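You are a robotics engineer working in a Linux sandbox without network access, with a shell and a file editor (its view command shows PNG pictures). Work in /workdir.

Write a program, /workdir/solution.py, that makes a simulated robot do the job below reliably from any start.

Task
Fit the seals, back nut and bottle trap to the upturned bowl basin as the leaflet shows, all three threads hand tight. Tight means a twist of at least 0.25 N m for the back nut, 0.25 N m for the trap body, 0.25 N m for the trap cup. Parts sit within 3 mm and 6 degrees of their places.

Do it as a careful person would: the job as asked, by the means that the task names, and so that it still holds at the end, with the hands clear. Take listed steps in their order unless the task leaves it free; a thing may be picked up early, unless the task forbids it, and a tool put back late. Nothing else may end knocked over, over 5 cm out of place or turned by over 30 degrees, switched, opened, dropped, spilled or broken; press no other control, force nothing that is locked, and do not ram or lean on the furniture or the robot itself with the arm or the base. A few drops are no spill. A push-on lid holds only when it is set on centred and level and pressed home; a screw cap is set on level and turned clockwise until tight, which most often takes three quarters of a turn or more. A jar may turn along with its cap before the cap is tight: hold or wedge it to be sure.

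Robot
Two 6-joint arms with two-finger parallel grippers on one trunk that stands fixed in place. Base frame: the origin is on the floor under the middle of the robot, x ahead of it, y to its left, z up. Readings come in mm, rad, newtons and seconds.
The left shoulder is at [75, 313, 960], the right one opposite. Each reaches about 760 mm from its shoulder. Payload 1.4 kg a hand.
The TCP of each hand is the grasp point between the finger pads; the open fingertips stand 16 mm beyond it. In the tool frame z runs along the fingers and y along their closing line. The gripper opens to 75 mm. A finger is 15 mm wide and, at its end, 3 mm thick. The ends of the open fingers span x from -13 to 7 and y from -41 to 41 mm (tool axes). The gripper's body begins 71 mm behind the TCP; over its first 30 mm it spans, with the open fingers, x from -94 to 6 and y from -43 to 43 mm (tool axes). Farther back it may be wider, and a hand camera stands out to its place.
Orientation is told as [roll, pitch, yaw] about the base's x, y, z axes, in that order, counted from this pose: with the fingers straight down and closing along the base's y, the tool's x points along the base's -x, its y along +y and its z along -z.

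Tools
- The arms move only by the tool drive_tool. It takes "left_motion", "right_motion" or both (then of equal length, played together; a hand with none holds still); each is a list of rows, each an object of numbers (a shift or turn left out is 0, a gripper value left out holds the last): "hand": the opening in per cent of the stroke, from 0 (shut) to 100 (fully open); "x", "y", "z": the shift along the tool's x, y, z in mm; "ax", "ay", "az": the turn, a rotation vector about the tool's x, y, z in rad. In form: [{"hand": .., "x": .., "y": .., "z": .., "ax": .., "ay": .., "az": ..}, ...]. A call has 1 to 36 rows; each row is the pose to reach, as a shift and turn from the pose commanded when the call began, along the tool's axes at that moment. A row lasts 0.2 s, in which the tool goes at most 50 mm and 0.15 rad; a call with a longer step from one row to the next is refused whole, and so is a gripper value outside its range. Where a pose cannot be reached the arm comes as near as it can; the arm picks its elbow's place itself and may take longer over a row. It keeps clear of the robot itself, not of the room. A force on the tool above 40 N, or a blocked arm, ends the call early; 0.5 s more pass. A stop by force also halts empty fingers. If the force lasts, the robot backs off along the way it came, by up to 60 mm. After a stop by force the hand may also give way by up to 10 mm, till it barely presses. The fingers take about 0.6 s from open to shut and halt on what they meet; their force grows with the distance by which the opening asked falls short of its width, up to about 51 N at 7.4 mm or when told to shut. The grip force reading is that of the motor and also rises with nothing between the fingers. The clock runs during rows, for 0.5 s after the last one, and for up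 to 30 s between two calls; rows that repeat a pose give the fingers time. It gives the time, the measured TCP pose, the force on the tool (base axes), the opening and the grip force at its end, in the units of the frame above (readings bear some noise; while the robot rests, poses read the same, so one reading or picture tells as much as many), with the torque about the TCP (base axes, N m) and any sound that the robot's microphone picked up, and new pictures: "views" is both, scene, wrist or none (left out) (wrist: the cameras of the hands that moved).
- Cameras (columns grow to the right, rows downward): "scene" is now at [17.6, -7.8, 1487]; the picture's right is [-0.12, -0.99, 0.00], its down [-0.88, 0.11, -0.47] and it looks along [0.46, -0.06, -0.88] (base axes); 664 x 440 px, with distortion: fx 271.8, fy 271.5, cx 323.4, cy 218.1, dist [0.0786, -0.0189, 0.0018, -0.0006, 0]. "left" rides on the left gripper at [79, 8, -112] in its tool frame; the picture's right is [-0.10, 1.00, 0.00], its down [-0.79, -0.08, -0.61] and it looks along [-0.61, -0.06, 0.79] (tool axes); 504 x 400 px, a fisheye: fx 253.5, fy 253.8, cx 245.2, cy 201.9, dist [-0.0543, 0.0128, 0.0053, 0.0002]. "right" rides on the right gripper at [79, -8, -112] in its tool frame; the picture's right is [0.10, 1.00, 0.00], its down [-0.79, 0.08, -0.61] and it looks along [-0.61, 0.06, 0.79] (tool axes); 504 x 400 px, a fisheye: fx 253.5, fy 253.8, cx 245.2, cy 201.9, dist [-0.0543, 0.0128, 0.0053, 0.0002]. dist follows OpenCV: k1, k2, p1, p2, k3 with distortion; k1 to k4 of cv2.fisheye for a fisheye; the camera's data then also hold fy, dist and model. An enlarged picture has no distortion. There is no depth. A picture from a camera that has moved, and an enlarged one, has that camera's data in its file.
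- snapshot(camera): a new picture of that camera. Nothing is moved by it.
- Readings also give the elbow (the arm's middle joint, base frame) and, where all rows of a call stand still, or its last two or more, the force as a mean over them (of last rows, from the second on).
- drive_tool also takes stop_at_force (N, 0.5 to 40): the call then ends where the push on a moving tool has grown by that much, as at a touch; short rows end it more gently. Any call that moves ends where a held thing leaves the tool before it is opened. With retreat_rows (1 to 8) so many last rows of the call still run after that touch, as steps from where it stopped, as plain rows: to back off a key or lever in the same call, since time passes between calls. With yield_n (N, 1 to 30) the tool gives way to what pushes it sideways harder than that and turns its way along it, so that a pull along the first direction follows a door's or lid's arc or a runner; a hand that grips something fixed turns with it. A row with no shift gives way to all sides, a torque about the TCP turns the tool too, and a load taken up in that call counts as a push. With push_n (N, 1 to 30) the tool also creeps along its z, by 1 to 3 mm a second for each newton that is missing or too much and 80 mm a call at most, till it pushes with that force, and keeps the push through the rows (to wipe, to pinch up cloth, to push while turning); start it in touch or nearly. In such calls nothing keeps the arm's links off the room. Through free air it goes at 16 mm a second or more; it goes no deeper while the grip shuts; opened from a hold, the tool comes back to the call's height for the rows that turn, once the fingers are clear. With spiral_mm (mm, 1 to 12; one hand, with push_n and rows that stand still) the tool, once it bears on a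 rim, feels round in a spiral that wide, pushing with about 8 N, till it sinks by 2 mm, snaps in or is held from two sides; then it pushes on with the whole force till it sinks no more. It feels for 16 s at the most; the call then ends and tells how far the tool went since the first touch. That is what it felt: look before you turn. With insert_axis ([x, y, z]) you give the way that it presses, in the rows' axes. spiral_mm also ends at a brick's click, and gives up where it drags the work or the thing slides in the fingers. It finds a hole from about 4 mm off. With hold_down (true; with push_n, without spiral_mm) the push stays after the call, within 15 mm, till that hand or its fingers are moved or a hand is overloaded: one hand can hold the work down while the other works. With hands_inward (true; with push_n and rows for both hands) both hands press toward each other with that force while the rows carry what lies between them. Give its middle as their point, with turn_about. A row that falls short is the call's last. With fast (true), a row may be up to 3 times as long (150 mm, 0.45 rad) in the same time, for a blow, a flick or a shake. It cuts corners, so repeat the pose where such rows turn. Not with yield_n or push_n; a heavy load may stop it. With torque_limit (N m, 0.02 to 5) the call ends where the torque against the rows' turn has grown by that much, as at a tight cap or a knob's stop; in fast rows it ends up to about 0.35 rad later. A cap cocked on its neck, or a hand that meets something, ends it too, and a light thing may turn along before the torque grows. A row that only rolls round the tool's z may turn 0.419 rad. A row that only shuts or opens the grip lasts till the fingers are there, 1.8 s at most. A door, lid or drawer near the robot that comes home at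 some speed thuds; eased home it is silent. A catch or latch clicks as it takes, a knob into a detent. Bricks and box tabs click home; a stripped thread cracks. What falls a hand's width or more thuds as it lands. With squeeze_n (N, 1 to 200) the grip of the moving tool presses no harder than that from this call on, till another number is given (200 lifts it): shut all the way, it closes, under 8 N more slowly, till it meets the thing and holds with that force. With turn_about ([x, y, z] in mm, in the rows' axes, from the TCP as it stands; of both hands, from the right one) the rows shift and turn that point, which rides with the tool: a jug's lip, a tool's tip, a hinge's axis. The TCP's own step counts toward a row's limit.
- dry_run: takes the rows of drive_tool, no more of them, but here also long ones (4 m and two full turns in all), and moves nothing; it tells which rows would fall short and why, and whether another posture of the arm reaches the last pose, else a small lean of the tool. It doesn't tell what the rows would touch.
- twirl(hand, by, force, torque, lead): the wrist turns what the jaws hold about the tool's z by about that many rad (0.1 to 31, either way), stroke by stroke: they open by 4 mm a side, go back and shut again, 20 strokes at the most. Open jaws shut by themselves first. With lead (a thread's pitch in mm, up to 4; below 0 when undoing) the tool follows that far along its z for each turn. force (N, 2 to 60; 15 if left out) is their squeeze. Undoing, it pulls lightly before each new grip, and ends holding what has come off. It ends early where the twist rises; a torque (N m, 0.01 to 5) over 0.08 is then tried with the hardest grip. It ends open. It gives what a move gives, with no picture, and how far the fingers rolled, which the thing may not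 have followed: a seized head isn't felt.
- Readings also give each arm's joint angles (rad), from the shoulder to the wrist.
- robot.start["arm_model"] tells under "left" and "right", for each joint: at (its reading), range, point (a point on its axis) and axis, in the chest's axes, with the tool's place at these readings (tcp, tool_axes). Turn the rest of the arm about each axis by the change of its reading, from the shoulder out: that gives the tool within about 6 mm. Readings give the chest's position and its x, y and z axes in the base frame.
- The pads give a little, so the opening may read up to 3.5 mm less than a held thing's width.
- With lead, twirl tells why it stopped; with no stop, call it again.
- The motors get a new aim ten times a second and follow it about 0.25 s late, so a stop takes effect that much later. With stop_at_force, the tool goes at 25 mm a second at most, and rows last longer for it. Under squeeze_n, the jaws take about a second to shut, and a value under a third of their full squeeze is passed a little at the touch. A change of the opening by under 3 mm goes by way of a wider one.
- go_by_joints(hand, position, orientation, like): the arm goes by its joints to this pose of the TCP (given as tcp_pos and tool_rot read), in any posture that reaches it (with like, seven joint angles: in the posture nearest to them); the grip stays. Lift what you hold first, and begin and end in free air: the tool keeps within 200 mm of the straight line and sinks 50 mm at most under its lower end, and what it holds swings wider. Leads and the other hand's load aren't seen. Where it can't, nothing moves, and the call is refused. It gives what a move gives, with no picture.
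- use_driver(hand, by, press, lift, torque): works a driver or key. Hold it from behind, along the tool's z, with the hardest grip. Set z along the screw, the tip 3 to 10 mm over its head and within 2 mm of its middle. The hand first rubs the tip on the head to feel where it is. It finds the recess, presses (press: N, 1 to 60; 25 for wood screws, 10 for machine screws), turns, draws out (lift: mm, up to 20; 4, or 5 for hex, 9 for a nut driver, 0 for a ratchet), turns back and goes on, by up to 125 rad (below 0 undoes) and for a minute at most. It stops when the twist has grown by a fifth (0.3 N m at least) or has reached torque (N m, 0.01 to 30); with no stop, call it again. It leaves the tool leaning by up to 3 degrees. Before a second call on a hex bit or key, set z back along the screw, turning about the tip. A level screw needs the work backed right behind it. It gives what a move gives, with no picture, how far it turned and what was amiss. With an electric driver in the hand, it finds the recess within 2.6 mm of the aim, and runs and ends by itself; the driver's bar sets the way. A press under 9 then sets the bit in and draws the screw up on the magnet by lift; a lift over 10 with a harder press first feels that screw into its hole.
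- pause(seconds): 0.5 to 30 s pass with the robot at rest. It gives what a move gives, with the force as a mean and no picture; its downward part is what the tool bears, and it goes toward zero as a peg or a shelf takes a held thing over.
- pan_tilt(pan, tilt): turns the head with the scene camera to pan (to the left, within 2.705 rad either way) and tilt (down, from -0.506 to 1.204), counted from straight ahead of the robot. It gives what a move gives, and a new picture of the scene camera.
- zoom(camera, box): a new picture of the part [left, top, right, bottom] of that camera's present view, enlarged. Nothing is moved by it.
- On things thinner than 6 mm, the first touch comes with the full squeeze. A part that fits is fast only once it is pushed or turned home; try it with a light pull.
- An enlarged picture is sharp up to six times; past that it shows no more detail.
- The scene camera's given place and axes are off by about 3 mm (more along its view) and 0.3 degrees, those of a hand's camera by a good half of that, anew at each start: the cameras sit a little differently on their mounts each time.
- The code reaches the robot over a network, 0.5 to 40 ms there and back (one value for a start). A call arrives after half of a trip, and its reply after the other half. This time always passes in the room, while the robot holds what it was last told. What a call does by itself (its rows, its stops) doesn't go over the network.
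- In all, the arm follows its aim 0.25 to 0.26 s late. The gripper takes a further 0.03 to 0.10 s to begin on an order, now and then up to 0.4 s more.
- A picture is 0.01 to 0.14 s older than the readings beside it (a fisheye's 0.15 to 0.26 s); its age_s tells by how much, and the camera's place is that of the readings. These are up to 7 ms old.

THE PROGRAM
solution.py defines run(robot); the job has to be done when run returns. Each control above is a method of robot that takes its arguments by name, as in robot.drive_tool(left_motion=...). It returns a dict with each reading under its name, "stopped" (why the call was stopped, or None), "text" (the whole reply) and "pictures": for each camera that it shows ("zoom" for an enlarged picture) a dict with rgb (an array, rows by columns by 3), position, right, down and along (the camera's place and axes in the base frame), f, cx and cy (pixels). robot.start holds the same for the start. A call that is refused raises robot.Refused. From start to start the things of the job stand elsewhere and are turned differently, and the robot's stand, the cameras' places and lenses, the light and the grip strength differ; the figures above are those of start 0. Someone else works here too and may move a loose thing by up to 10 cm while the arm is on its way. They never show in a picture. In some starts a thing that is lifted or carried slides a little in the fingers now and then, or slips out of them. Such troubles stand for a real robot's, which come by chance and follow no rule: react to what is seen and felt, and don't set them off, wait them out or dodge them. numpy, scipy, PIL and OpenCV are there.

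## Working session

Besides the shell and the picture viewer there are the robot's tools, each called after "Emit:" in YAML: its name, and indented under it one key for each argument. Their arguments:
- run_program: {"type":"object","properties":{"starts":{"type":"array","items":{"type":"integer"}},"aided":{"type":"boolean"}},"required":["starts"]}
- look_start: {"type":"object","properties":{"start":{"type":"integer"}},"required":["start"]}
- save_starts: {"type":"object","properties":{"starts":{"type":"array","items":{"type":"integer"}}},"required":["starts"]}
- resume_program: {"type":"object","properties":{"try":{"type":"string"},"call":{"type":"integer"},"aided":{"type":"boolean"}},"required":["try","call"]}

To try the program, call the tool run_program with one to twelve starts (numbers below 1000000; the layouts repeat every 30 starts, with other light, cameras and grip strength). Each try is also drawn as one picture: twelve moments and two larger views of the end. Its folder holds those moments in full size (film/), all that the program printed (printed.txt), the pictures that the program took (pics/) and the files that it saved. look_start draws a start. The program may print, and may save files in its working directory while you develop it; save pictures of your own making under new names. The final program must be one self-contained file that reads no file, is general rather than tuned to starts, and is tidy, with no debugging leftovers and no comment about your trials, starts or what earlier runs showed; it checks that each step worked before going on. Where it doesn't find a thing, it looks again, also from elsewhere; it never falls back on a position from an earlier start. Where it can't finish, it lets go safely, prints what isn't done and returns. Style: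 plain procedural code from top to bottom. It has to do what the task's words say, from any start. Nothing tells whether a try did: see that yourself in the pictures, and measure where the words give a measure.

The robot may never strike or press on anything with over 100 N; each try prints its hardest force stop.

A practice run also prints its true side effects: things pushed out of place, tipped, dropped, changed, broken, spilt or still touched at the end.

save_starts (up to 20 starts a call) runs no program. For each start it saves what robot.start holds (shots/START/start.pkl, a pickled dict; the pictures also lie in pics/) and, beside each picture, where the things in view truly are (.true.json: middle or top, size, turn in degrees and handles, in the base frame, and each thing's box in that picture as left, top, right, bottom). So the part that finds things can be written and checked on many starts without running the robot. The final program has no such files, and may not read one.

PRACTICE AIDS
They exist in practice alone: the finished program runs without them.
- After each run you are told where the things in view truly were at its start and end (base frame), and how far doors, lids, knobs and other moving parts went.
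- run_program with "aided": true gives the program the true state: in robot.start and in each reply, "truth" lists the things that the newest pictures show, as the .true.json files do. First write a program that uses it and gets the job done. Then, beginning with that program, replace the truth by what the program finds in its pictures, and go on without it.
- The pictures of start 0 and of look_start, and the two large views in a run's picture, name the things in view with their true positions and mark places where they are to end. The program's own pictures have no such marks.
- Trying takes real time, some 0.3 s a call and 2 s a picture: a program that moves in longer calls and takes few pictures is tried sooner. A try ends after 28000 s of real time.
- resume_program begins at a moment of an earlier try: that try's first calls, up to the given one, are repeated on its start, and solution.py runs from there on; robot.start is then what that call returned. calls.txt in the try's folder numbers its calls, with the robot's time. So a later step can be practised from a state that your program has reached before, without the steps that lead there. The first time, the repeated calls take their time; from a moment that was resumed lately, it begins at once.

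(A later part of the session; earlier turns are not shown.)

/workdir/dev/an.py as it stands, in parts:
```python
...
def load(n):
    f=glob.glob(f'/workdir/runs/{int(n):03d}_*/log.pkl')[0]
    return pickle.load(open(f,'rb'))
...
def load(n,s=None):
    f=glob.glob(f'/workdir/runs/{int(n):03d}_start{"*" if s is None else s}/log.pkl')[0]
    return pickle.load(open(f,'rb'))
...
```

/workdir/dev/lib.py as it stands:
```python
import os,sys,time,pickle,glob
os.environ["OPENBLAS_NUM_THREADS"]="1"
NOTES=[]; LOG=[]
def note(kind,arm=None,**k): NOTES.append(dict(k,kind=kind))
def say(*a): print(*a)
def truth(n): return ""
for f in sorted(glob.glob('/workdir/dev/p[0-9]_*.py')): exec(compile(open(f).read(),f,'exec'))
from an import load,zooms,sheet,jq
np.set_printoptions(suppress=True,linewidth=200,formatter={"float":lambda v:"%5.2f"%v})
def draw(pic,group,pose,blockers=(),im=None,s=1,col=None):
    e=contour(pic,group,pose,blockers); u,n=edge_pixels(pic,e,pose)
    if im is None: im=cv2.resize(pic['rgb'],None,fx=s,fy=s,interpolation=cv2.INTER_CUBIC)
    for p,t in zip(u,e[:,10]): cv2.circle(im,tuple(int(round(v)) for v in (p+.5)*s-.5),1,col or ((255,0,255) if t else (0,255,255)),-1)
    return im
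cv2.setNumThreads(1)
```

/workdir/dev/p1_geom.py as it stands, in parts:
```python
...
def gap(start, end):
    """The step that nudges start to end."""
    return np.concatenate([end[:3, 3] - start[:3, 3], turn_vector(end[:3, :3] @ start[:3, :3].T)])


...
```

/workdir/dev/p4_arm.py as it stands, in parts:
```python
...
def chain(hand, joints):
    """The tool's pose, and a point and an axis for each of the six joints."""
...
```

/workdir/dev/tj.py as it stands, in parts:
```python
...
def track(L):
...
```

```bash
cd /workdir/dev && python3 - <<'E'
from tj import *
for d in sorted(glob.glob('../runs/01[89]*')):
    s=d.split('start')[1]
    if s in('188','190','209','0','122'): continue
    L=load(int(d.split('/')[-1][:3]),s); T=track(L); o=[]
    for c,t in enumerate(T):
        if L[c][0]=='go_by_joints': o.append('A')
        if t and len(t['aims'])>14 and (c+1>=len(L) or L[c+1][0]!='drive_tool' or len(T[c+1]['aims'])<14):
            g=gap(chain(t['h'],t['read'])[0],chain(t['h'],t['aims'][-1])[0])
            o.append(f"{t['h'][0]}{g[2]:.0f}")
    print(s,' '.join(o)[:330])
E
awk '/# thick seal/{p=1} p' ../runs/019_start181/trace.txt | grep -v "  stack\|held\|survey" | cut -c1-110 | head -60
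```

```text
133 A A l-1 l-5 l-5 l-2 l-7 l-6 l-3 l-3 l9 l10 l-7 l27 l-6 l-5 l-2 l-18 l-19 l-19 l-20 l-20 l-20 l-19 l-18 l-20 l-20 l-20 l-1 l-20 l3 l-1 l2 l-0 l3 l-2 r-2 r-3 r6 r23 r13 r-2 r-3 r6 r5 l1 l6 l-1 r-15 r24 r1
143 A l0 A r2 l-2 l-9 l-1 l-8 l1 l1 l-8 l-5 l4 l3 r-2 r-4 r9 r-11 r-1 r-11 r-2 r-12 r-2 r-12 r-2 r-11 r-0 r-11 r-1 r-12 r-2 r-12 r-1 r-1 r-2 r-2 r-1 r14 r8 r-8 r-1 r-10 r-0 r-10 r-0 r-9 r-3 r-10 r0 r-11 r-0 r-10 r-2 r-10 r-0 r-11 r-0 r-11 r-1 r-12 r-1 r1 r-1 r7 r-1 r6 r4 r-4 r7 r10 r6 r-4 r5 r6 r-3 r11 r6 r-11 r-0 r-12 r-0 r-11 r-3 
181 A l2 A l-2 l-5 l-5 l-17 l-6 l4 r-3 r-3 r-5 r-1 r-4 r-5 l0 l-4 l2 r-1 r-1 r-5 r-10 r-4 r-10 r-2 r-11 r-1 r-10 r-2 r-11 r-0 r-11 r-1 r-11 r-3 r-11 r-0 r-1 r-5 r-1 r-3 r6 r4 r-12 r0 r-12 r-0 r-12 r-0 r-11 r-0 r-11 r1 r-12 r-1 r-12 r1 r-12 r-1 r-0 r-5 r3 r-4 r4 r5 r-3 r14 r6 r-11 r0 r-12 r1 r-11 r1 r-11 r1 r-10 r0 r-11 r0 r-11 r-0 r
185 A A r1 l3 l-6 l-2 l-2 l-4 l-0 l2 l-2 l-5 l5 r-3 r-0 r-2 r-9 r-3 r-8 r-2 r-10 r-0 r-11 r-1 r-10 r-2 r-10 r-2 r-10 r-2 r-11 r-2 r-3 l-2 l-11 r-3 r4 r-4 r-10 r-3 r-11 r-3 r-11 r-4 r-11 r-1 r-11 r-2 r-12 r-3 r-11 r-2 r-10 r-6 r-13 r-4 r-12 r-3 r-12 r-1 r-1 r-3 r6 r-6 r6 r0 r22 r7 r-10 r-0 r-12 r-2 r-11 r1 r-12 r1 r-12 r0 r-12 r-0 r-
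193 A A l-4 l-6 l2 l-5 l19 l2
194 A A r3 l-2 l-4 l-3 l-5 l1 r-0 r9 r-3 r0 r-4 r-5 l-2 l-5 l-7 l5 l2 r-1 r-2 r-3 r-5 r-9 r-10 r-11 r-11 r-12 r-11 r-12 r-13 r-12 r-12 r-12 r-12 r-13 r-12 r-12 r-12 r-3 r-0 r-4 r16 r3 r-12 r-0 r-11 r-1 r-11 r1 r-11 r0 r-10 r-1 r-11 r-1 r-12 r1 r-12 r-0 r-11 r1 r-12 r-1 r-11 r-0 r-3 r-3 r6 r-2 r6 r7 r1 r17 r8 r-11 r0 r-11 r-0 r-11 r0
199 A A l-2 l-2 l-5 l-4 l-6 l2 l-3 l2 r-2 r8 r-2 r-2 r-1 r-2 r-10 r-2 r-10 r-3 r-11 r-2 r-10 r-1 r-11 r-2 r-11 r-3 r-10 r-3 r-12 r-1 r-1 r-6 r-1 r-3 r10 r1 r-10 r-1 r-10 r-1 r-10 r-1 r-11 r-1 r-10 r-2 r-11 r-2 r-10 r-2 r-11 r-2 r-1 r-4 r1 r-4 r7 r-4 r5 r2 r1 r12 r5 r-9 r-0 r-10 r-1 r-8 r-1 r-9 r-3 r-10 r-4 r-10 r0 r-11 r-1 r-10 r-0 
201 A A l-0 l-5 l-1 l10 l9 l2 l-5 r-3 r-7 r9 r-2 r-1 r-4 r-13 r-1 r-12 r-2 r-13 r-1 r-13 r-1 r-13 r-3 r-14 r-1 r-14 r-1 r-13 r-2 r-1 l-1 l-7 r2 r9 r6 r-11 r-1 r-11 r-0 r-11 r-3 r-11 r-2 r-12 r-0 r-12 r-1 r-11 r-2 r-12 r-1 r-12 r-0 r-13 r-1 r-13 r-1 r-2 r-2 r8 r-6 r-4 r2 r-1 r15 r6 r-11 r-1 r-12 r1 r-13 r-1 r-13 r0 r-13 r-0 r-13 r1 r
204 A A r2 l-1 l-8 l-4 l-7 l15 l2 l-6 l-1 l1 l2 r-6 r-1 r-1 r-9 r-1 r-9 r-3 r-11 r-2 r-11 r-2 r-10 r-3 r-10 r-2 r-10 r-2 r-11 r-3 r-2 r-4 r0 r-1 r9 r8 r-8 r-1 r-8 r-2 r-9 r-2 r-10 r-2 r-11 r-1 r-11 r-1 r-11 r-1 r-11 r-0 r-11 r-2 r-10 r-0 r-11 r-2 r-2 r-3 r7 r8 r-5 r4 r1 r-1 r14 r2 r-12 r1 r-12 r1 r-13 r0 r-12 r0 r-11 r1 r-12 r-1 r-1
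206 A A r3 l-4 l-5 l3 l-4 l-8 l7 l1 l-7 l-3 r-2 r0 r8 r-0 r1 r-2 r-2 r-4 r-9 r-3 r-9 r-2 r-10 r-3 r-11 r-1 r-11 r-3 r-11 r-1 r-11 r-2 r-11 r-1 r-2 r-4 r-0 r-0 r12 r-1 r-9 r-2 r-10 r-2 r-11 r-1 r-11 r-1 r-10 r-1 r-11 r-1 r-10 r-1 r-11 r-0 r-11 r-0 r-11 r-1 r-12 r-1 r-2 r-1 r8 r-6 r2 r-18 r5 r-28 r-1 r-31 r0 r-31 r1 r-30 r0
207 A A r1 l-4 l11 l-2 l-1 l-4 l-3 l-7 l-16 l-3 l-3 l1 r4 r-8 r10 r-11 r-2 r-11 r-1 r-11 r-2 r-12 r1 r-12 r-0 r-12 r-0 r-13 r-0 r-12 r0 r2 r-2 l0 l-7 r-1 r8 r8 r-10 r-2 r-11 r-3 r-11 r-1 r-10 r-3 r-12 r-2 r-11 r-4 r-11 r-1 r-11 r-1 r-11 r-3 r-12 r-2 r-12 r-2 r-3 r1 r11 r-4 r8 r6 r-1 r13 r8 r-12 r1 r-12 r-1 r-12 r1 r-12 r-3 r-13 r-2 
9s c13 n1 # thick seal 0.53 left [47.50 0.00 -40.00]
9s c13 n1   travel left [530.04 -145.56 910.81] 1 59.00
41s c16 n1   fingers [1.56 -0.15 -0.62] 0.97
41s c17 n2   travel left [532.46 -143.53 910.81] 1 47.96
46s c19 n3   travel left [528.47 -148.29 910.81] 1 54.87
50s c21 n4   travel left [686.44 249.55 776.77] 3 27.38
56s c23 n5   part thick seal [-2.38 1.59 -3.14] [0.89 -0.11 0.00] 0.82 T[693.0, 251.0] z0 yaw141 tilt0
59s c25 n6   part thick seal [-0.21 0.88 -0.09] [-0.02 -0.12 -0.00] 0.90 T[693.0, 251.0] z0 yaw141 tilt0
66s c29 n6   grip 55.90 31.50
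68s c31 n7   travel left [531.47 -146.50 875.52] 8 31.19
91s c44 n11   miss [-0.30 -2.68 0.05] [-0.99 -0.29 -0.55] 3.12
101s c53 n13   miss [-0.64 -0.91 0.06] [-0.56 -0.25 -0.20] 4.21
103s c55 n15   miss [0.81 0.78 0.05] [-0.19 -0.57 0.23] 4.18
105s c57 n17   miss [0.44 0.03 0.05] [-0.32 -0.51 0.03] 4.02
105s c57 n17   truth T[535.0, -151.0] z117 yaw101 tilt0
110s c59 n17     sink 0.00 112.82 108.64
111s c60 n17     sink 1.00 108.64 108.91
113s c61 n17     sink 2.00 108.91 109.14
114s c62 n17     sink 3.00 109.14 108.24
114s c63 n20   put [0.77 -0.23 111.73] 4.75 73.79 T[537.0, -152.0] z106 yaw101 tilt7
121s c65 n20     sink 0.00 116.35 113.74
123s c66 n20     sink 1.00 113.74 112.56
124s c67 n20     sink 2.00 112.56 111.22
126s c68 n20     sink 3.00 111.22 110.39
127s c69 n20     sink 4.00 110.39 108.32
130s c70 n20     sink 0.00 108.32 109.31
131s c71 n20     sink 1.00 109.31 109.34
133s c72 n20     sink 2.00 109.34 110.17
134s c73 n20     sink 3.00 110.17 109.50
136s c74 n20     sink 4.00 109.50 108.96
138s c75 n20     sink 5.00 108.96 108.80
138s c76 n23   put [0.66 -0.08 111.32] 5.68 74.73 T[537.0, -152.0] z94 yaw104 tilt20
145s c78 n23     sink 0.00 116.87 113.66
147s c79 n23     sink 1.00 113.66 114.81
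148s c80 n23     sink 2.00 114.81 112.98
151s c81 n23     sink 0.00 112.98 112.19
152s c82 n23     sink 1.00 112.19 114.24
154s c83 n23     sink 2.00 114.24 114.07
155s c84 n23     sink 3.00 114.07 112.05
157s c85 n23     sink 0.00 112.05 113.13
159s c86 n23     sink 1.00 113.13 115.11
160s c87 n23     sink 2.00 115.11 113.83
162s c88 n23     sink 3.00 113.83 112.50
164s c89 n23     sink 4.00 112.50 112.03
166s c90 n23     sink 5.00 112.03 111.20
166s c91 n26   put [10.46 -9.50 111.99] 2.94 77.28 T[546.0, -161.0] z93 yaw104 tilt24
170s c93 n29   miss [-1.77 1.87 5.91] [1.08 1.03 -0.01] 2.50
184s c102 n32 ## FAILED fit thick seal it doesn't sit in the hand as it did
184s c102 n32   travel left [374.84 -241.29 755.72] 8 26.22
194s c104 n32     sink 0.00 21.58 19.18
196s c105 n32     sink 1.00 19.18 19.45
199s c107 n32   set down [380.00 -245.00 721.90] [374.13 -251.22 741.35] T[369.0, -245.0] z0 yaw105 tilt0
201s c109 n32   travel left [230.43 500.25 1006.00] 6 34.08
213s c119 n34 # thick seal 0.58 right [30.00 10.00 20.00]
213s c119 n34   travel right [535.56 -151.74 913.73] 1 59.00
246s c121 n34   fingers [-0.06 -2.10 -0.85] 0.97
246s c122 n35   travel right [535.68 -150.29 913.73] 1 56.66
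251s c124 n36   travel right [536.58 -152.76 913.73] 1 58.84
258s c126 n37   travel right [367.36 -247.39 778.72] 3 27.82
265s c128 n38   part thick seal [-2.42 1.53 1.28] [-0.05 0.09 0.00] 0.85 T[369.0, -245.0] z0 yaw105 tilt0
```

```bash
cd /workdir/dev && ls && cat build.sh && wc -l p[0-9]_*.py rec.py && cat p1_geom.py p2_shapes.py
```

```text
an.py
b1.py
b2.py
bak18
base0.py
base1.py
build.sh
bundle.py
cal1.py
cal2.py
cal3.py
cal_0.pkl
cal_18.pkl
dims.py
e1.py
e2.py
e3.py
e4.py
e5.py
e6.py
e7.py
e8.py
e9.py
ex.py
k1.py
k2.py
k3.py
k4.py
kin.py
kin0.py
lib.py
meas.py
mkstate.py
old7.txt
old8.txt
p1_geom.py
p2_shapes.py
p3_vision.py
p4_arm.py
p5_motion.py
p6_survey.py
p7_plan.py
p8_job.py
q1.py
q2.py
q3.py
q4.py
q5.py
reach.py
rec.py
s1.py
st.py
stub.py
t1.py
t2.py
t3.py
t4.py
t5.py
t6.py
t7.py
t8.py
tj.py
vis0.py
vn.py
w1.py
w2.py
w3.py
w4.py
#!/bin/bash
# build.sh exp.py : parts + recorder + experiment
cd /workdir/dev; cat p[0-9]_*.py rec.py "$@" > ../solution.py; python3 -m py_compile ../solution.py && echo built
   80 p1_geom.py
   96 p2_shapes.py
  234 p3_vision.py
   50 p4_arm.py
  200 p5_motion.py
  195 p6_survey.py
  166 p7_plan.py
  466 p8_job.py
   40 rec.py
 1527 total
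"""Fit the seals, back nut and bottle trap to the waste of an upturned basin.

Lengths are in mm and angles in rad. A pose is a 4x4 matrix; the origin of a part is the
middle of its underside as it is fitted, and its z runs up its axis.
"""
import contextlib
import math

import cv2
import numpy as np
from scipy.spatial.transform import Rotation

DEG = math.pi / 180
UP = np.array([0.0, 0.0, 1.0])


# ---------------------------------------------------------------- poses

def turn(x=0.0, y=0.0, z=0.0):
    return cv2.Rodrigues(np.array([x, y, z], float))[0]


def turn_vector(rotation):
    return cv2.Rodrigues(rotation)[0].ravel()


def frame(position=(0, 0, 0), rotation=np.eye(3)):
    pose = np.eye(4)
    pose[:3, :3], pose[:3, 3] = rotation, position
    return pose


def inverse(pose):
    return frame(-pose[:3, :3].T @ pose[:3, 3], pose[:3, :3].T)


def apply(pose, points):
    return np.asarray(points, float) @ pose[:3, :3].T + pose[:3, 3]


def nudged(pose, step):
    """The pose shifted by step[:3] and turned about its own origin by step[3:], in base axes."""
    return frame(pose[:3, 3] + step[:3], turn(*step[3:]) @ pose[:3, :3])


def raised(pose, height):
    return frame((0, 0, height)) @ pose


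def spun(pose, point, angle):
    """The pose turned about the vertical through a point."""
    return frame(point, turn(z=angle)) @ frame(-point) @ pose


def gap(start, end):
    """The step that nudges start to end."""
    return np.concatenate([end[:3, 3] - start[:3, 3], turn_vector(end[:3, :3] @ start[:3, :3].T)])


def length(vectors):
    return np.sqrt(np.einsum("...i,...i", vectors, vectors))


def unit(vectors):
    return vectors / (length(vectors)[..., None] + 1e-9)


def lean(pose):
    return math.acos(min(1.0, max(-1.0, pose[2, 2])))


def heading(pose):
    """The bearing of a pose about the vertical, taken from its y axis."""
    return math.atan2(-pose[0, 1], pose[1, 1])


def wrapped(angle, period=2 * math.pi):
    return (angle + period / 2) % period - period / 2


# ---------------------------------------------------------------- shapes

# Mixes of log red, green and blue that are higher on a part than on whatever lies behind it.
TINTS = {"plain": (0, 0, 0), "black": (-0.3, -0.3, -0.3), "blue": (-1, 0, 1), "red": (1, -1, 0),
         "green": (-1, 1, 0), "brass": (0.5, 0.5, -1), "white": (0.6, -0.2, 0.3)}

# A finger from root to tip: tool z, tool x of its sloping back, thickness.
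FINGER = np.array([(-62, -60, 27), (-10, -23, 7), (5, -13, 4.4), (16, -4, 2.6)], float)
# A finger's outline as the hand camera sees it: up its outer edge, over the tip, down its back.
FINGER_OUTLINE = np.array([(7, 12.9, -25), (7, 8.65, -15), (7, 7.05, -10), (7, 2.7, 14.3), (7, 2.3, 15), (7, 1.0, 15),
                           (-6.5, 0, 13), (-13.6, 0, 5), (-20.8, 0, -5), (-29.8, 0, -20)])


def lathe(tint, outline, flats=0.0):
    """A turned shape from its half section, listed anticlockwise.

    Each corner is (radius, height, weight of its circle, weight of the flank that follows);
    a circle of negative weight lies on a rounded face and shows only as an outline.
    With flats, the outside is cut to a hexagon of that half width.
    """
    outline = np.array(outline, float)
    corners = outline[:, :2]
    runs = np.roll(corners, -1, 0) - corners
    normals = unit(runs[:, ::-1] * [1, -1])
    creases, flanks = [np.zeros((0, 13))], [np.zeros((0, 5))]
    for index, (r, z, circle, flank) in enumerate(outline):
        if circle:
            angles = np.linspace(0, 2 * math.pi, int(min(r, 45) * 3), endpoint=False)
            out = np.c_[np.cos(angles), np.sin(angles), 0 * angles]
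            faces = [out * normal[0] + UP * normal[1] for normal in normals[[index - 1, index]]]
            creases.append(np.c_[out * r + UP * z, np.cross(UP, out), faces[0], faces[1], 0 * angles + circle])
        if flank:
            count = max(1, round(length(runs[index]) / 2))
            spots = corners[index] + runs[index] * (np.arange(count)[:, None] + 0.5) / count
            flanks.append(np.c_[spots, np.tile([*normals[index], flank], (count, 1))])
    height = corners[:, 1].max()
    for angle in np.arange(6 if flats else 0) * 60 * DEG:
        out, along = turn(z=angle)[:, 0], turn(z=angle)[:, 1]
        for share in np.linspace(-0.5, 0.5, 13):
            for z, face in ((0, -UP), (height, UP)):
                creases.append([np.r_[(out + along * share) * flats + UP * z, along, out, face, 1]])
        for z in np.linspace(0, height, 7)[1:-1]:
            corner = (out + along * 0.566) * flats + UP * z
            creases.append([np.r_[corner, UP, out, turn(z=angle + 60 * DEG)[:, 0], 1]])
    section = np.zeros((int(height * 5) + 6, int(corners[:, 0].max() * 5) + 4), np.uint8)
    cv2.fillPoly(section, [np.round(corners * 5 + [0, 2]).astype(np.int32)], 1)
    section = cv2.erode(section, np.ones((5, 5), np.uint8)) > 0
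    creases = np.vstack(creases)
    return {"tint": tint, "flats": flats, "height": height, "radius": corners[:, 0].max(), "section": section,
            "creases": np.split(creases[:, :12], 4, axis=1) + [creases[:, 12]], "flanks": np.vstack(flanks)}


def finger_pair(opening):
    """The outlines of both fingers as a shape that can be located."""
    creases = []
    for side in (-1, 1):
        corners = (FINGER_OUTLINE + [-0.7, opening / 2, 0.2]) * [1, side, 1]
        for index, (start, end) in enumerate(zip(corners, corners[1:])):
            faces = [1, 0, 0, 0, side * (index < 4), 0.3] if index < 5 else [0, -side, 0, -1, 0, 0.5]
            count = 0 if index == 5 else 12 if index == 4 else int(length(end - start))
            creases += [np.r_[point, unit(end - start), faces, 1] for point in np.linspace(start, end, count)]
    creases = np.array(creases)
    return {"tint": "black", "flats": 0.0, "section": np.zeros((1, 1), bool), "flanks": np.zeros((0, 5)),
            "creases": np.split(creases[:, :12], 4, axis=1) + [creases[:, 12]]}


def ring(tint, inner, outer, height):
    return lathe(tint, [(inner, 0, 1, 0), (outer, 0, 1, 1), (outer, height, 1, 0), (inner, height, 1, 0)])


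DOME = np.array([(118.0, 0.0), (114.9, 7.6), (112.9, 15.1), (111.1, 22.4), (108.7, 29.5), (104.9, 36.1),
                 (99.9, 42.0), (94.3, 47.2), (88.3, 51.8), (82.1, 55.8), (75.8, 59.2), (69.2, 61.9),
                 (62.6, 64.0), (56.0, 65.3), (49.3, 65.8), (42.6, 65.6)])
BOSS_TOP, TAIL_TOP = 74.0, 114.0
BASIN = [
    (lathe("white", [(0, 0, 0, 0)] + [(r, z, -1, 0.4) for r, z in DOME] + [(0, 64, 0, 0)]), frame()),
    (lathe("plain", [(0, 0, 0, 0), (45.0, 0, 0.5, 0), (43.15, 6.3, 0.5, 0), (0, 6.3, 0, 0)]), frame(UP * 67.7)),
    (lathe("brass", [(16.25, 0, 0, 0), (20.78, 0, 1, 1), (20.78, 37.9, 0.5, 0), (19.6, 40, 1, 0),
                     (17.2, 40, 0, 0), (16.25, 39, 1, 0)]), frame(UP * BOSS_TOP))]

SHAPES = {
    "thick seal": lathe("black", [(21.3, 0.2, 1, 0), (28.5, 0.2, 1, 1), (28.5, 8.9, 0.5, 0), (22.3, 8.9, -1, 0),
                                  (21.3, 7.9, 0.5, 0)]),
    "slip washer": ring("blue", 22.05, 28.5, 4.0),
    "back nut": lathe("brass", [(21.55, 0, 1, 0), (29.4, 0, 0, 0), (29.4, 11.5, 0, 0), (21.55, 11.5, 1, 0)], 25.5),
    "stepped washer": lathe("red", [(12.05, 0, 1, 0), (14.9, 0, 1, 1), (14.9, 6.9, 0, 0), (20.5, 6.9, 1, 1),
                                    (20.5, 10.9, 1, 0), (12.05, 10.9, 1, 0)]),
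    "trap body": lathe("plain", [(21, 0, 0, 0), (27.5, 0, 1, 1), (27.5, 48.9, 1, 0), (22.9, 49.4, 0, 1),
                                 (22.9, 64.5, -1, 0), (21.65, 65.7, 1, 0), (16.7, 65.7, 1, 0), (15.2, 64.2, 1, 0),
                                 (15.2, 20, 0, 0), (21, 20, 0, 0)]),
    "dip tube": lathe("plain", [(12, 0, 0, 0), (14.5, 0, 1, 1), (14.5, 61, -1, 0), (13.5, 62, -1, 0), (12, 62, 1, 0)]),
    "cup seal": ring("green", 24.1, 27.5, 3.9),
    "trap cup": lathe("plain", [(24, 0, 0, 0), (28.7, 0, 1, 1), (28.5, 47.5, 0, 0), (28.3, 48.8, -1, 0),
                                (27.1, 51, -1, 0), (24.9, 52.3, -1, 0), (0, 52.5, 0, 0), (0, 50, 0, 0),
                                (24, 50, 0, 0)])}
```

```bash
cd /workdir/dev && cat p3_vision.py p4_arm.py
```

```text
# ---------------------------------------------------------------- seeing a known shape

def camera_pose(picture):
    axes = np.array([picture["right"], picture["down"], picture["along"]], float).T
    return frame(picture["position"], turn(*turn_vector(axes)))


def project(picture, points):
    """Pixels of points; the small distortion of a wide picture is left out."""
    local = apply(inverse(camera_pose(picture)), points)
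    across = length(local[..., :2])[..., None] + 1e-9
    if picture.get("model") == "fisheye":
        spread = np.arctan2(across, local[..., 2:]) / across
    else:
        spread = 1 / np.maximum(local[..., 2:], 1.0)
    return local[..., :2] * spread * picture["f"] + [picture["cx"], picture["cy"]]


def in_solid(shape, local):
    """Whether points, given in a shape's own axes, lie in its material."""
    if "opening" in shape:
        x, y, z = local[..., 0], abs(local[..., 1]) - shape["opening"] / 2, local[..., 2]
        back = np.interp(z, FINGER[:, 0], FINGER[:, 1])
        thick = np.interp(z, FINGER[:, 0], FINGER[:, 2])
        finger = (z < 18) & (x < 9.5) & (x > back - 3) & (y > -2) & (y < thick + 2.5)
        return finger | ((z < -58) & (x < 8) & (y < 30))
    section = shape["section"]
    row = np.clip((local[..., 2] * 5 + 2).astype(int), 0, section.shape[0] - 1)
    column = np.minimum((np.hypot(local[..., 0], local[..., 1]) * 5).astype(int), section.shape[1] - 1)
    inside = section[row, column]
    if shape["flats"]:
        for angle in (0, 60 * DEG, 120 * DEG):
            reach = abs(local[..., 0] * math.cos(angle) + local[..., 1] * math.sin(angle))
            inside = inside & (reach < shape["flats"] - 0.3)
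    return inside


def blocked(things, points, directions):
    """Whether the ray from each point runs into one of the things (pairs of shape and pose)."""
    steps = np.r_[np.arange(0.8, 30, 1.2), np.arange(30, 130, 3.0)]
    rays = np.float32(points[:, None] + directions[:, None] * steps[:, None])
    hit = np.zeros(len(points), bool)
    for shape, pose in things if len(points) else ():
        hit |= in_solid(shape, cv2.transform(rays, inverse(pose)[:3])).any(1)
    return hit


def shape_edges(shape, eye):
    """Points on the edges of a shape seen from eye: place, tangent, outward side, weight.

    The outward side is zero on a crease, where both faces are turned to the eye.
    """
    points, tangents, first, second, weights = shape["creases"]
    sight = eye - points
    first_seen, second_seen = (first * sight).sum(1) > 0, (second * sight).sum(1) > 0
    outward = (first + second) * (first_seen != second_seen)[:, None]
    seen = np.where(weights > 0, first_seen | second_seen, first_seen != second_seen)
    rows = [np.c_[points, tangents, outward, abs(weights)][seen]]
    r, z, normal_r, normal_z, weight = shape["flanks"].T
    cosine = (r * normal_r - normal_z * (eye[2] - z)) / (normal_r * math.hypot(eye[0], eye[1]) + 1e-9)
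    for side in (-1, 1):
        angle = math.atan2(eye[1], eye[0]) + side * np.arccos(np.clip(cosine, -1, 1))
        points = np.c_[r * np.cos(angle), r * np.sin(angle), z]
        normals = np.c_[normal_r * np.cos(angle), normal_r * np.sin(angle), normal_z]
        rows.append(np.c_[points, unit(np.cross(normals, eye - points)), normals, weight][abs(cosine) < 1])
    return np.vstack(rows)


def contour(picture, group, pose, blockers=()):
    """The visible edges of a rigid group (pairs of shape and placing), in the group's axes.

    Where a coloured shape stands against another colour, its edge carries that tint.
    """
    eye = np.array(picture["position"], float)
    things = [(shape, pose @ placing) for shape, placing in group] + list(blockers)
    height, width = picture["rgb"].shape[:2]
    rows = []
    for shape, placing in group:
        place = pose @ placing
        edges = shape_edges(shape, apply(inverse(place), eye))
        points = apply(place, edges[:, :3])
        pixels = project(picture, points)
        keep = ((pixels > 4) & (pixels < [width - 5, height - 5])).all(1)
        keep[keep] = ~blocked(things, points[keep], unit(eye - points[keep]))
        edges, points = edges[keep], points[keep]
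        alike = [thing for thing in things if thing[0]["tint"] == shape["tint"]]
        tinted = edges[:, 6:9].any(1) & ~blocked(alike, points, unit(points - eye))
        weights = edges[:, 9] * np.where(tinted | (shape["tint"] == "plain"), 1.0, 0.4)
        tint = np.where(tinted, list(TINTS).index(shape["tint"]), 0)
        axes = placing[:3, :3].T
        rows.append(np.c_[apply(placing, edges[:, :3]), edges[:, 3:6] @ axes, edges[:, 6:9] @ axes, weights, tint])
    return np.vstack(rows)


def edge_pixels(picture, edges, pose):
    """Pixels of the edges and their normals in the picture, pointing out of the shape."""
    points = apply(pose, edges[:, :3])
    tangents, outward = edges[:, 3:6] @ pose[:3, :3].T, edges[:, 6:9] @ pose[:3, :3].T
    across = unit(np.cross(tangents, points - picture["position"]))
    across *= np.where((across * outward).sum(1) < 0, -1, 1)[:, None]
    pixels, ahead, aside = project(picture, np.array([points, points + 0.1 * tangents, points + 0.1 * across]))
    normals = unit((ahead - pixels)[:, ::-1] * [1, -1])
    return pixels, normals * np.where((normals * (aside - pixels)).sum(1) < 0, -1, 1)[:, None]


def edge_fields(rgb, blur, tints):
    """For each tint, a field whose product with an edge's key is near 1 on such an edge."""
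    colour = np.log(cv2.GaussianBlur(rgb.astype(np.float32), (0, 0), blur) + 15)
    slopes = [cv2.Sobel(colour, -1, 1, 0, scale=blur / 3.2), cv2.Sobel(colour, -1, 0, 1, scale=blur / 3.2)]
    fields = np.zeros((len(TINTS),) + rgb.shape[:2] + (2,), np.float32)
    for index, mix in enumerate(TINTS.values()):
        if index in tints and index:
            gx, gy = (slope @ np.float32(mix) for slope in slopes)
            fields[index] = np.dstack([gx, gy]) / -np.sqrt(gx * gx + gy * gy + 0.07 ** 2)[..., None]
        elif index in tints:
            gx, gy = (cv2.transform(slope, 2.5 * np.eye(3) - 0.5) for slope in slopes)
            xx, yy, xy = (product @ np.full(3, 1 / 3, np.float32) for product in (gx * gx, gy * gy, gx * gy))
            fields[0] = np.dstack([xx - yy, 2 * xy]) / (xx + yy + 0.05 ** 2)[..., None]
    return fields


def edge_keys(edges, normals):
    x, y = normals[..., 0], normals[..., 1]
    doubled = np.stack([x * x - y * y, 2 * x * y], -1)
    return np.where(edges[:, 10:] > 0, normals, doubled) * edges[:, 9:10] / edges[:, 9].sum()


def search(picture, edges, pose, spread, slant, spin, depths=True):
    """The likeliest poses on a grid of shifts, distances, leans and spins around a guess."""
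    camera = camera_pose(picture)
    middle = apply(pose, edges[:, :3].mean(0))
    sight = middle - camera[:3, 3]
    per_mm = picture["f"] / (sight @ camera[:3, 2])
    shrink = min(1.0, 1.25 / per_mm)
    small = cv2.resize(picture["rgb"], None, fx=shrink, fy=shrink, interpolation=cv2.INTER_AREA)
    reach = int(spread * per_mm * shrink) + 1
    edges = edges[::len(edges) // 160 + 1]
    fields = edge_fields(small, 1.0, set(edges[:, 10]))
    fields = np.pad(fields, ((0, 0), (reach, reach), (reach, reach), (0, 0)))
    windows = np.lib.stride_tricks.sliding_window_view(fields, (2 * reach + 1,) * 2, axis=(1, 2))
    shifts = np.arange(-reach, reach + 1)
    remoteness = (shifts[:, None] ** 2 + shifts ** 2) / reach ** 2
    count = round(spread / (0.03 * length(sight))) * depths
    leans = [(0, 0)]
    if slant > 1.5 * DEG:
        for size in np.linspace(0, slant, int(slant / (4 * DEG)) + 2)[1:]:
            around = np.linspace(0, 2 * math.pi, 7 + 6 * int(size / (5 * DEG)))[:-1]
            leans += [(size * math.cos(a), size * math.sin(a)) for a in around]
    found = []
    for depth in np.linspace(-spread, spread, 2 * count + 1) if count else [0]:
        for lean_x, lean_y in leans:
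            for angle in np.arange(-(spin // (7.5 * DEG)), spin // (7.5 * DEG) + 1) * 7.5 * DEG:
                rotation = turn(lean_x, lean_y) @ pose[:3, :3] @ turn(z=angle)
                trial = frame(middle + depth * unit(sight) - rotation @ edges[:, :3].mean(0), rotation)
                pixels, normals = edge_pixels(picture, edges, trial)
                u, v = np.clip((pixels + 0.5) * shrink, 0, np.array(small.shape[1::-1]) - 1).astype(int).T
                keys = edge_keys(edges, normals).astype(np.float32)
                scores = np.tensordot(keys, windows[edges[:, 10].astype(int), v, u], 2) - 0.03 * remoteness
                row, column = np.unravel_index(scores.argmax(), scores.shape)
                scale = (1 + depth / length(sight)) / (per_mm * shrink)
                trial[:3, 3] += camera[:3, :2] @ [shifts[column], shifts[row]] * scale
                found.append((scores.max(), trial))
    found.sort(key=lambda entry: -entry[0])
    best = []
    for _, trial in found:
        if len(best) < 5 and all(length(gap(trial, other) * [1, 1, 1, 50, 50, 50]) > 4.5 for other in best):
            best.append(trial)
    return best


def measure_edges(smooth, edges, pixels, normals, window):
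    """How far along its normal each edge lies in the picture, and how clear it is (0 to 1)."""
    offsets = np.arange(-window - 1.5, window + 1.6, 0.5)
    along = normals[:, ::-1] * [1, -1]
    profile = 0
    for aside in (-1.5, 0, 1.5):
        spots = ((pixels + aside * along)[:, None] + normals[:, None] * offsets[:, None]).astype(np.float32)
        profile = profile + cv2.remap(smooth, spots, None, cv2.INTER_CUBIC, borderMode=cv2.BORDER_REPLICATE) / 3
    profile = np.maximum(profile, 0) + 15
    change = (profile[:, 4:] - profile[:, :-4]) / profile.mean((1, 2))[:, None, None]
    offsets = offsets[2:-2]
    strength = length(cv2.transform(change, 2 * np.eye(3) - 1 / 3))
    mixes = np.array(list(TINTS.values()), float)[edges[:, 10].astype(int)]
    fall = np.einsum("noc,nc->no", np.log(profile[:, :-4] / profile[:, 4:]), mixes)
    clarity = np.where(edges[:, 10:] > 0, np.clip(fall / (abs(fall) + 0.05), 0, 1), strength / (strength + 0.05))
    peak = (strength[:, 1:-1] >= strength[:, :-2]) & (strength[:, 1:-1] > strength[:, 2:])
    merit = peak * (clarity ** 2)[:, 1:-1] * np.exp(-0.7 * (offsets[1:-1] / window) ** 2)
    rows, best = np.arange(len(edges)), merit.argmax(1) + 1
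    before, top, after = strength[rows, best - 1], strength[rows, best], strength[rows, best + 1]
    fine = np.clip(0.25 * (after - before) / (2 * top - before - after + 1e-9), -0.25, 0.25)
    return offsets[best] + fine, clarity[rows, best] * (merit.max(1) > 0)


def refine(picture, group, pose, guess, doubt, blockers):
    """Pull a pose onto the picture's edges; doubt is how far each of its six terms may leave guess."""
    smooth = cv2.GaussianBlur(picture["rgb"].astype(np.float32), (0, 0), 0.8)
    per_mm = picture["f"] / length(pose[:3, 3] - picture["position"])
    deltas = np.diag([0.1, 0.1, 0.1, 0.002, 0.002, 0.002])
    for stage, window in enumerate((2.5, 1.8, 1.3, 1.0, 0.8, 0.6, 0.5, 0.4)):
        window = max(1.5, window * per_mm)
        if stage in (0, 4):
            edges = contour(picture, group, pose, blockers)
        if len(edges) < 25:
            return pose, 0.0, np.zeros((6, 6))
        pixels, normals = edge_pixels(picture, edges, pose)
        offsets, clarity = measure_edges(smooth, edges, pixels, normals, window)
        moved = project(picture, np.array([apply(nudged(pose, delta), edges[:, :3]) for delta in deltas]))
        slopes = ((moved - pixels) * normals).sum(2).T / deltas.diagonal()
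        step = np.zeros(6)
        for _ in range(4):
            misses = offsets - slopes @ step
            weights = edges[:, 9] * clarity / (1 + (misses / (0.3 * window)) ** 2)
            firmness = slopes.T @ (slopes * weights[:, None]) / 4
            pull = slopes.T @ (weights * offsets) / 4 + gap(pose, guess) / doubt ** 2
            step = np.linalg.solve(firmness + np.diag(doubt ** -2), pull)
        pose = nudged(pose, step)
    hits = np.minimum(1, clarity / 0.6) / (1 + (misses / max(0.8, 0.25 * per_mm)) ** 4)
    return pose, np.average(hits, weights=edges[:, 9]), firmness


def locate(picture, group, guess, spread, slant, blockers=(), spin=0.0):
    """Find a group within spread (mm), slant and spin (rad) of a guess.

    Gives its pose, the share of its edges that the picture bears out, and the firmness
    (inverse covariance) of the pose.
    """
    edges = contour(picture, group, guess, blockers)
    if len(edges) < 25:
        return guess, 0.0, np.zeros((6, 6))
    doubt = np.array([spread, spread, spread, slant, slant, max(spin, 0.02)])
    trials = search(picture, edges, guess, spread, slant, spin)
    return max((refine(picture, group, trial, guess, doubt, blockers) for trial in trials), key=lambda fit: fit[1])


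# ---------------------------------------------------------------- the arms

ARM_FOOT = {"left": np.array([60.0, 300.0, 960.0]), "right": np.array([60.0, -300.0, 960.0])}
SHOULDER, UPPER_ARM, FOREARM, WRIST, HAND = 20.0, 264.0, np.array([245.0, 0, 60]), 74.0, np.array([44.0, 0, 166.3])
JOINT_LOW = np.array([-2.58, -1.53, 0.03, -1.53, 0.03, -2.05])
JOINT_HIGH = np.array([2.58, 2.05, 3.05, 1.53, 3.10, 2.05])
FINGERS_DOWN = np.diag([-1.0, 1.0, -1.0])
LINK_MASS = np.array([0.0, 1.2, 0.9, 0.45, 0.35, 0.75])
MEAN_TORQUES = np.array([0.0, 9.5, 4.7, 0.5, 0.0, 0.0])


def chain(hand, joints):
    """The tool's pose, and a point and an axis for each of the six joints."""
    a = turn(z=joints[0])
    b = a @ turn(y=joints[1])
    c = b @ turn(y=joints[2] - math.pi / 2)
    d = c @ turn(y=joints[3] - math.pi / 2)
    tool = d @ turn(x=math.pi / 2 - joints[4]) @ turn(z=-joints[5]) @ FINGERS_DOWN
    points = np.cumsum([ARM_FOOT[hand], a[:, 0] * SHOULDER, b[:, 2] * UPPER_ARM, c @ FOREARM,
                        -d[:, 2] * WRIST, np.zeros(3)], 0)
    axes = np.array([UP, a[:, 1], a[:, 1], a[:, 1], -d[:, 0], tool[:, 2]])
    return frame(points[5] + tool @ HAND, tool), points, axes


def joints_for(hand, pose):
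    """Joint angles for a tool pose, and the room (mm) left to the arm's reach and joint limits."""
    wrist = apply(pose, -HAND) - ARM_FOOT[hand]
    base = math.atan2(wrist[1], wrist[0])
    rest = turn(z=-base) @ pose[:3, :3] @ FINGERS_DOWN
    pitch = math.atan2(rest[0, 2], rest[2, 2])
    out = math.hypot(wrist[0], wrist[1]) + WRIST * math.sin(pitch) - SHOULDER
    up = wrist[2] + WRIST * math.cos(pitch)
    lower = length(FOREARM)
    room = UPPER_ARM + lower - math.hypot(out, up)
    span = min(max(math.hypot(out, up), 20), UPPER_ARM + lower - 0.01)
    shoulder = math.atan2(out, up) - math.acos((UPPER_ARM ** 2 + span ** 2 - lower ** 2) / (2 * UPPER_ARM * span))
    elbow = (math.pi + math.atan2(FOREARM[2], FOREARM[0])
             - math.acos((UPPER_ARM ** 2 + lower ** 2 - span ** 2) / (2 * UPPER_ARM * lower)))
    joints = np.array([base, shoulder, elbow, pitch - shoulder - elbow + math.pi,
                       math.acos(min(1.0, max(-1.0, -rest[1, 2]))), -math.atan2(rest[1, 0], rest[1, 1])])
    return joints, min(room, 100 * min((joints - JOINT_LOW).min(), (JOINT_HIGH - joints).min()))


def weight_torques(tool, points, axes):
    """The torque (N m) that the links' weight puts on each joint."""
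    middles = np.vstack([(points[:5] + points[1:]) / 2, apply(tool, (-38, 0, -95))])
    levers = np.triu(np.ones((6, 6)))[:, :, None] * (middles - points[:, None])
    return (np.cross(np.einsum("jkc,k->jc", levers, LINK_MASS), -UP * 0.00981) * axes).sum(1)
```

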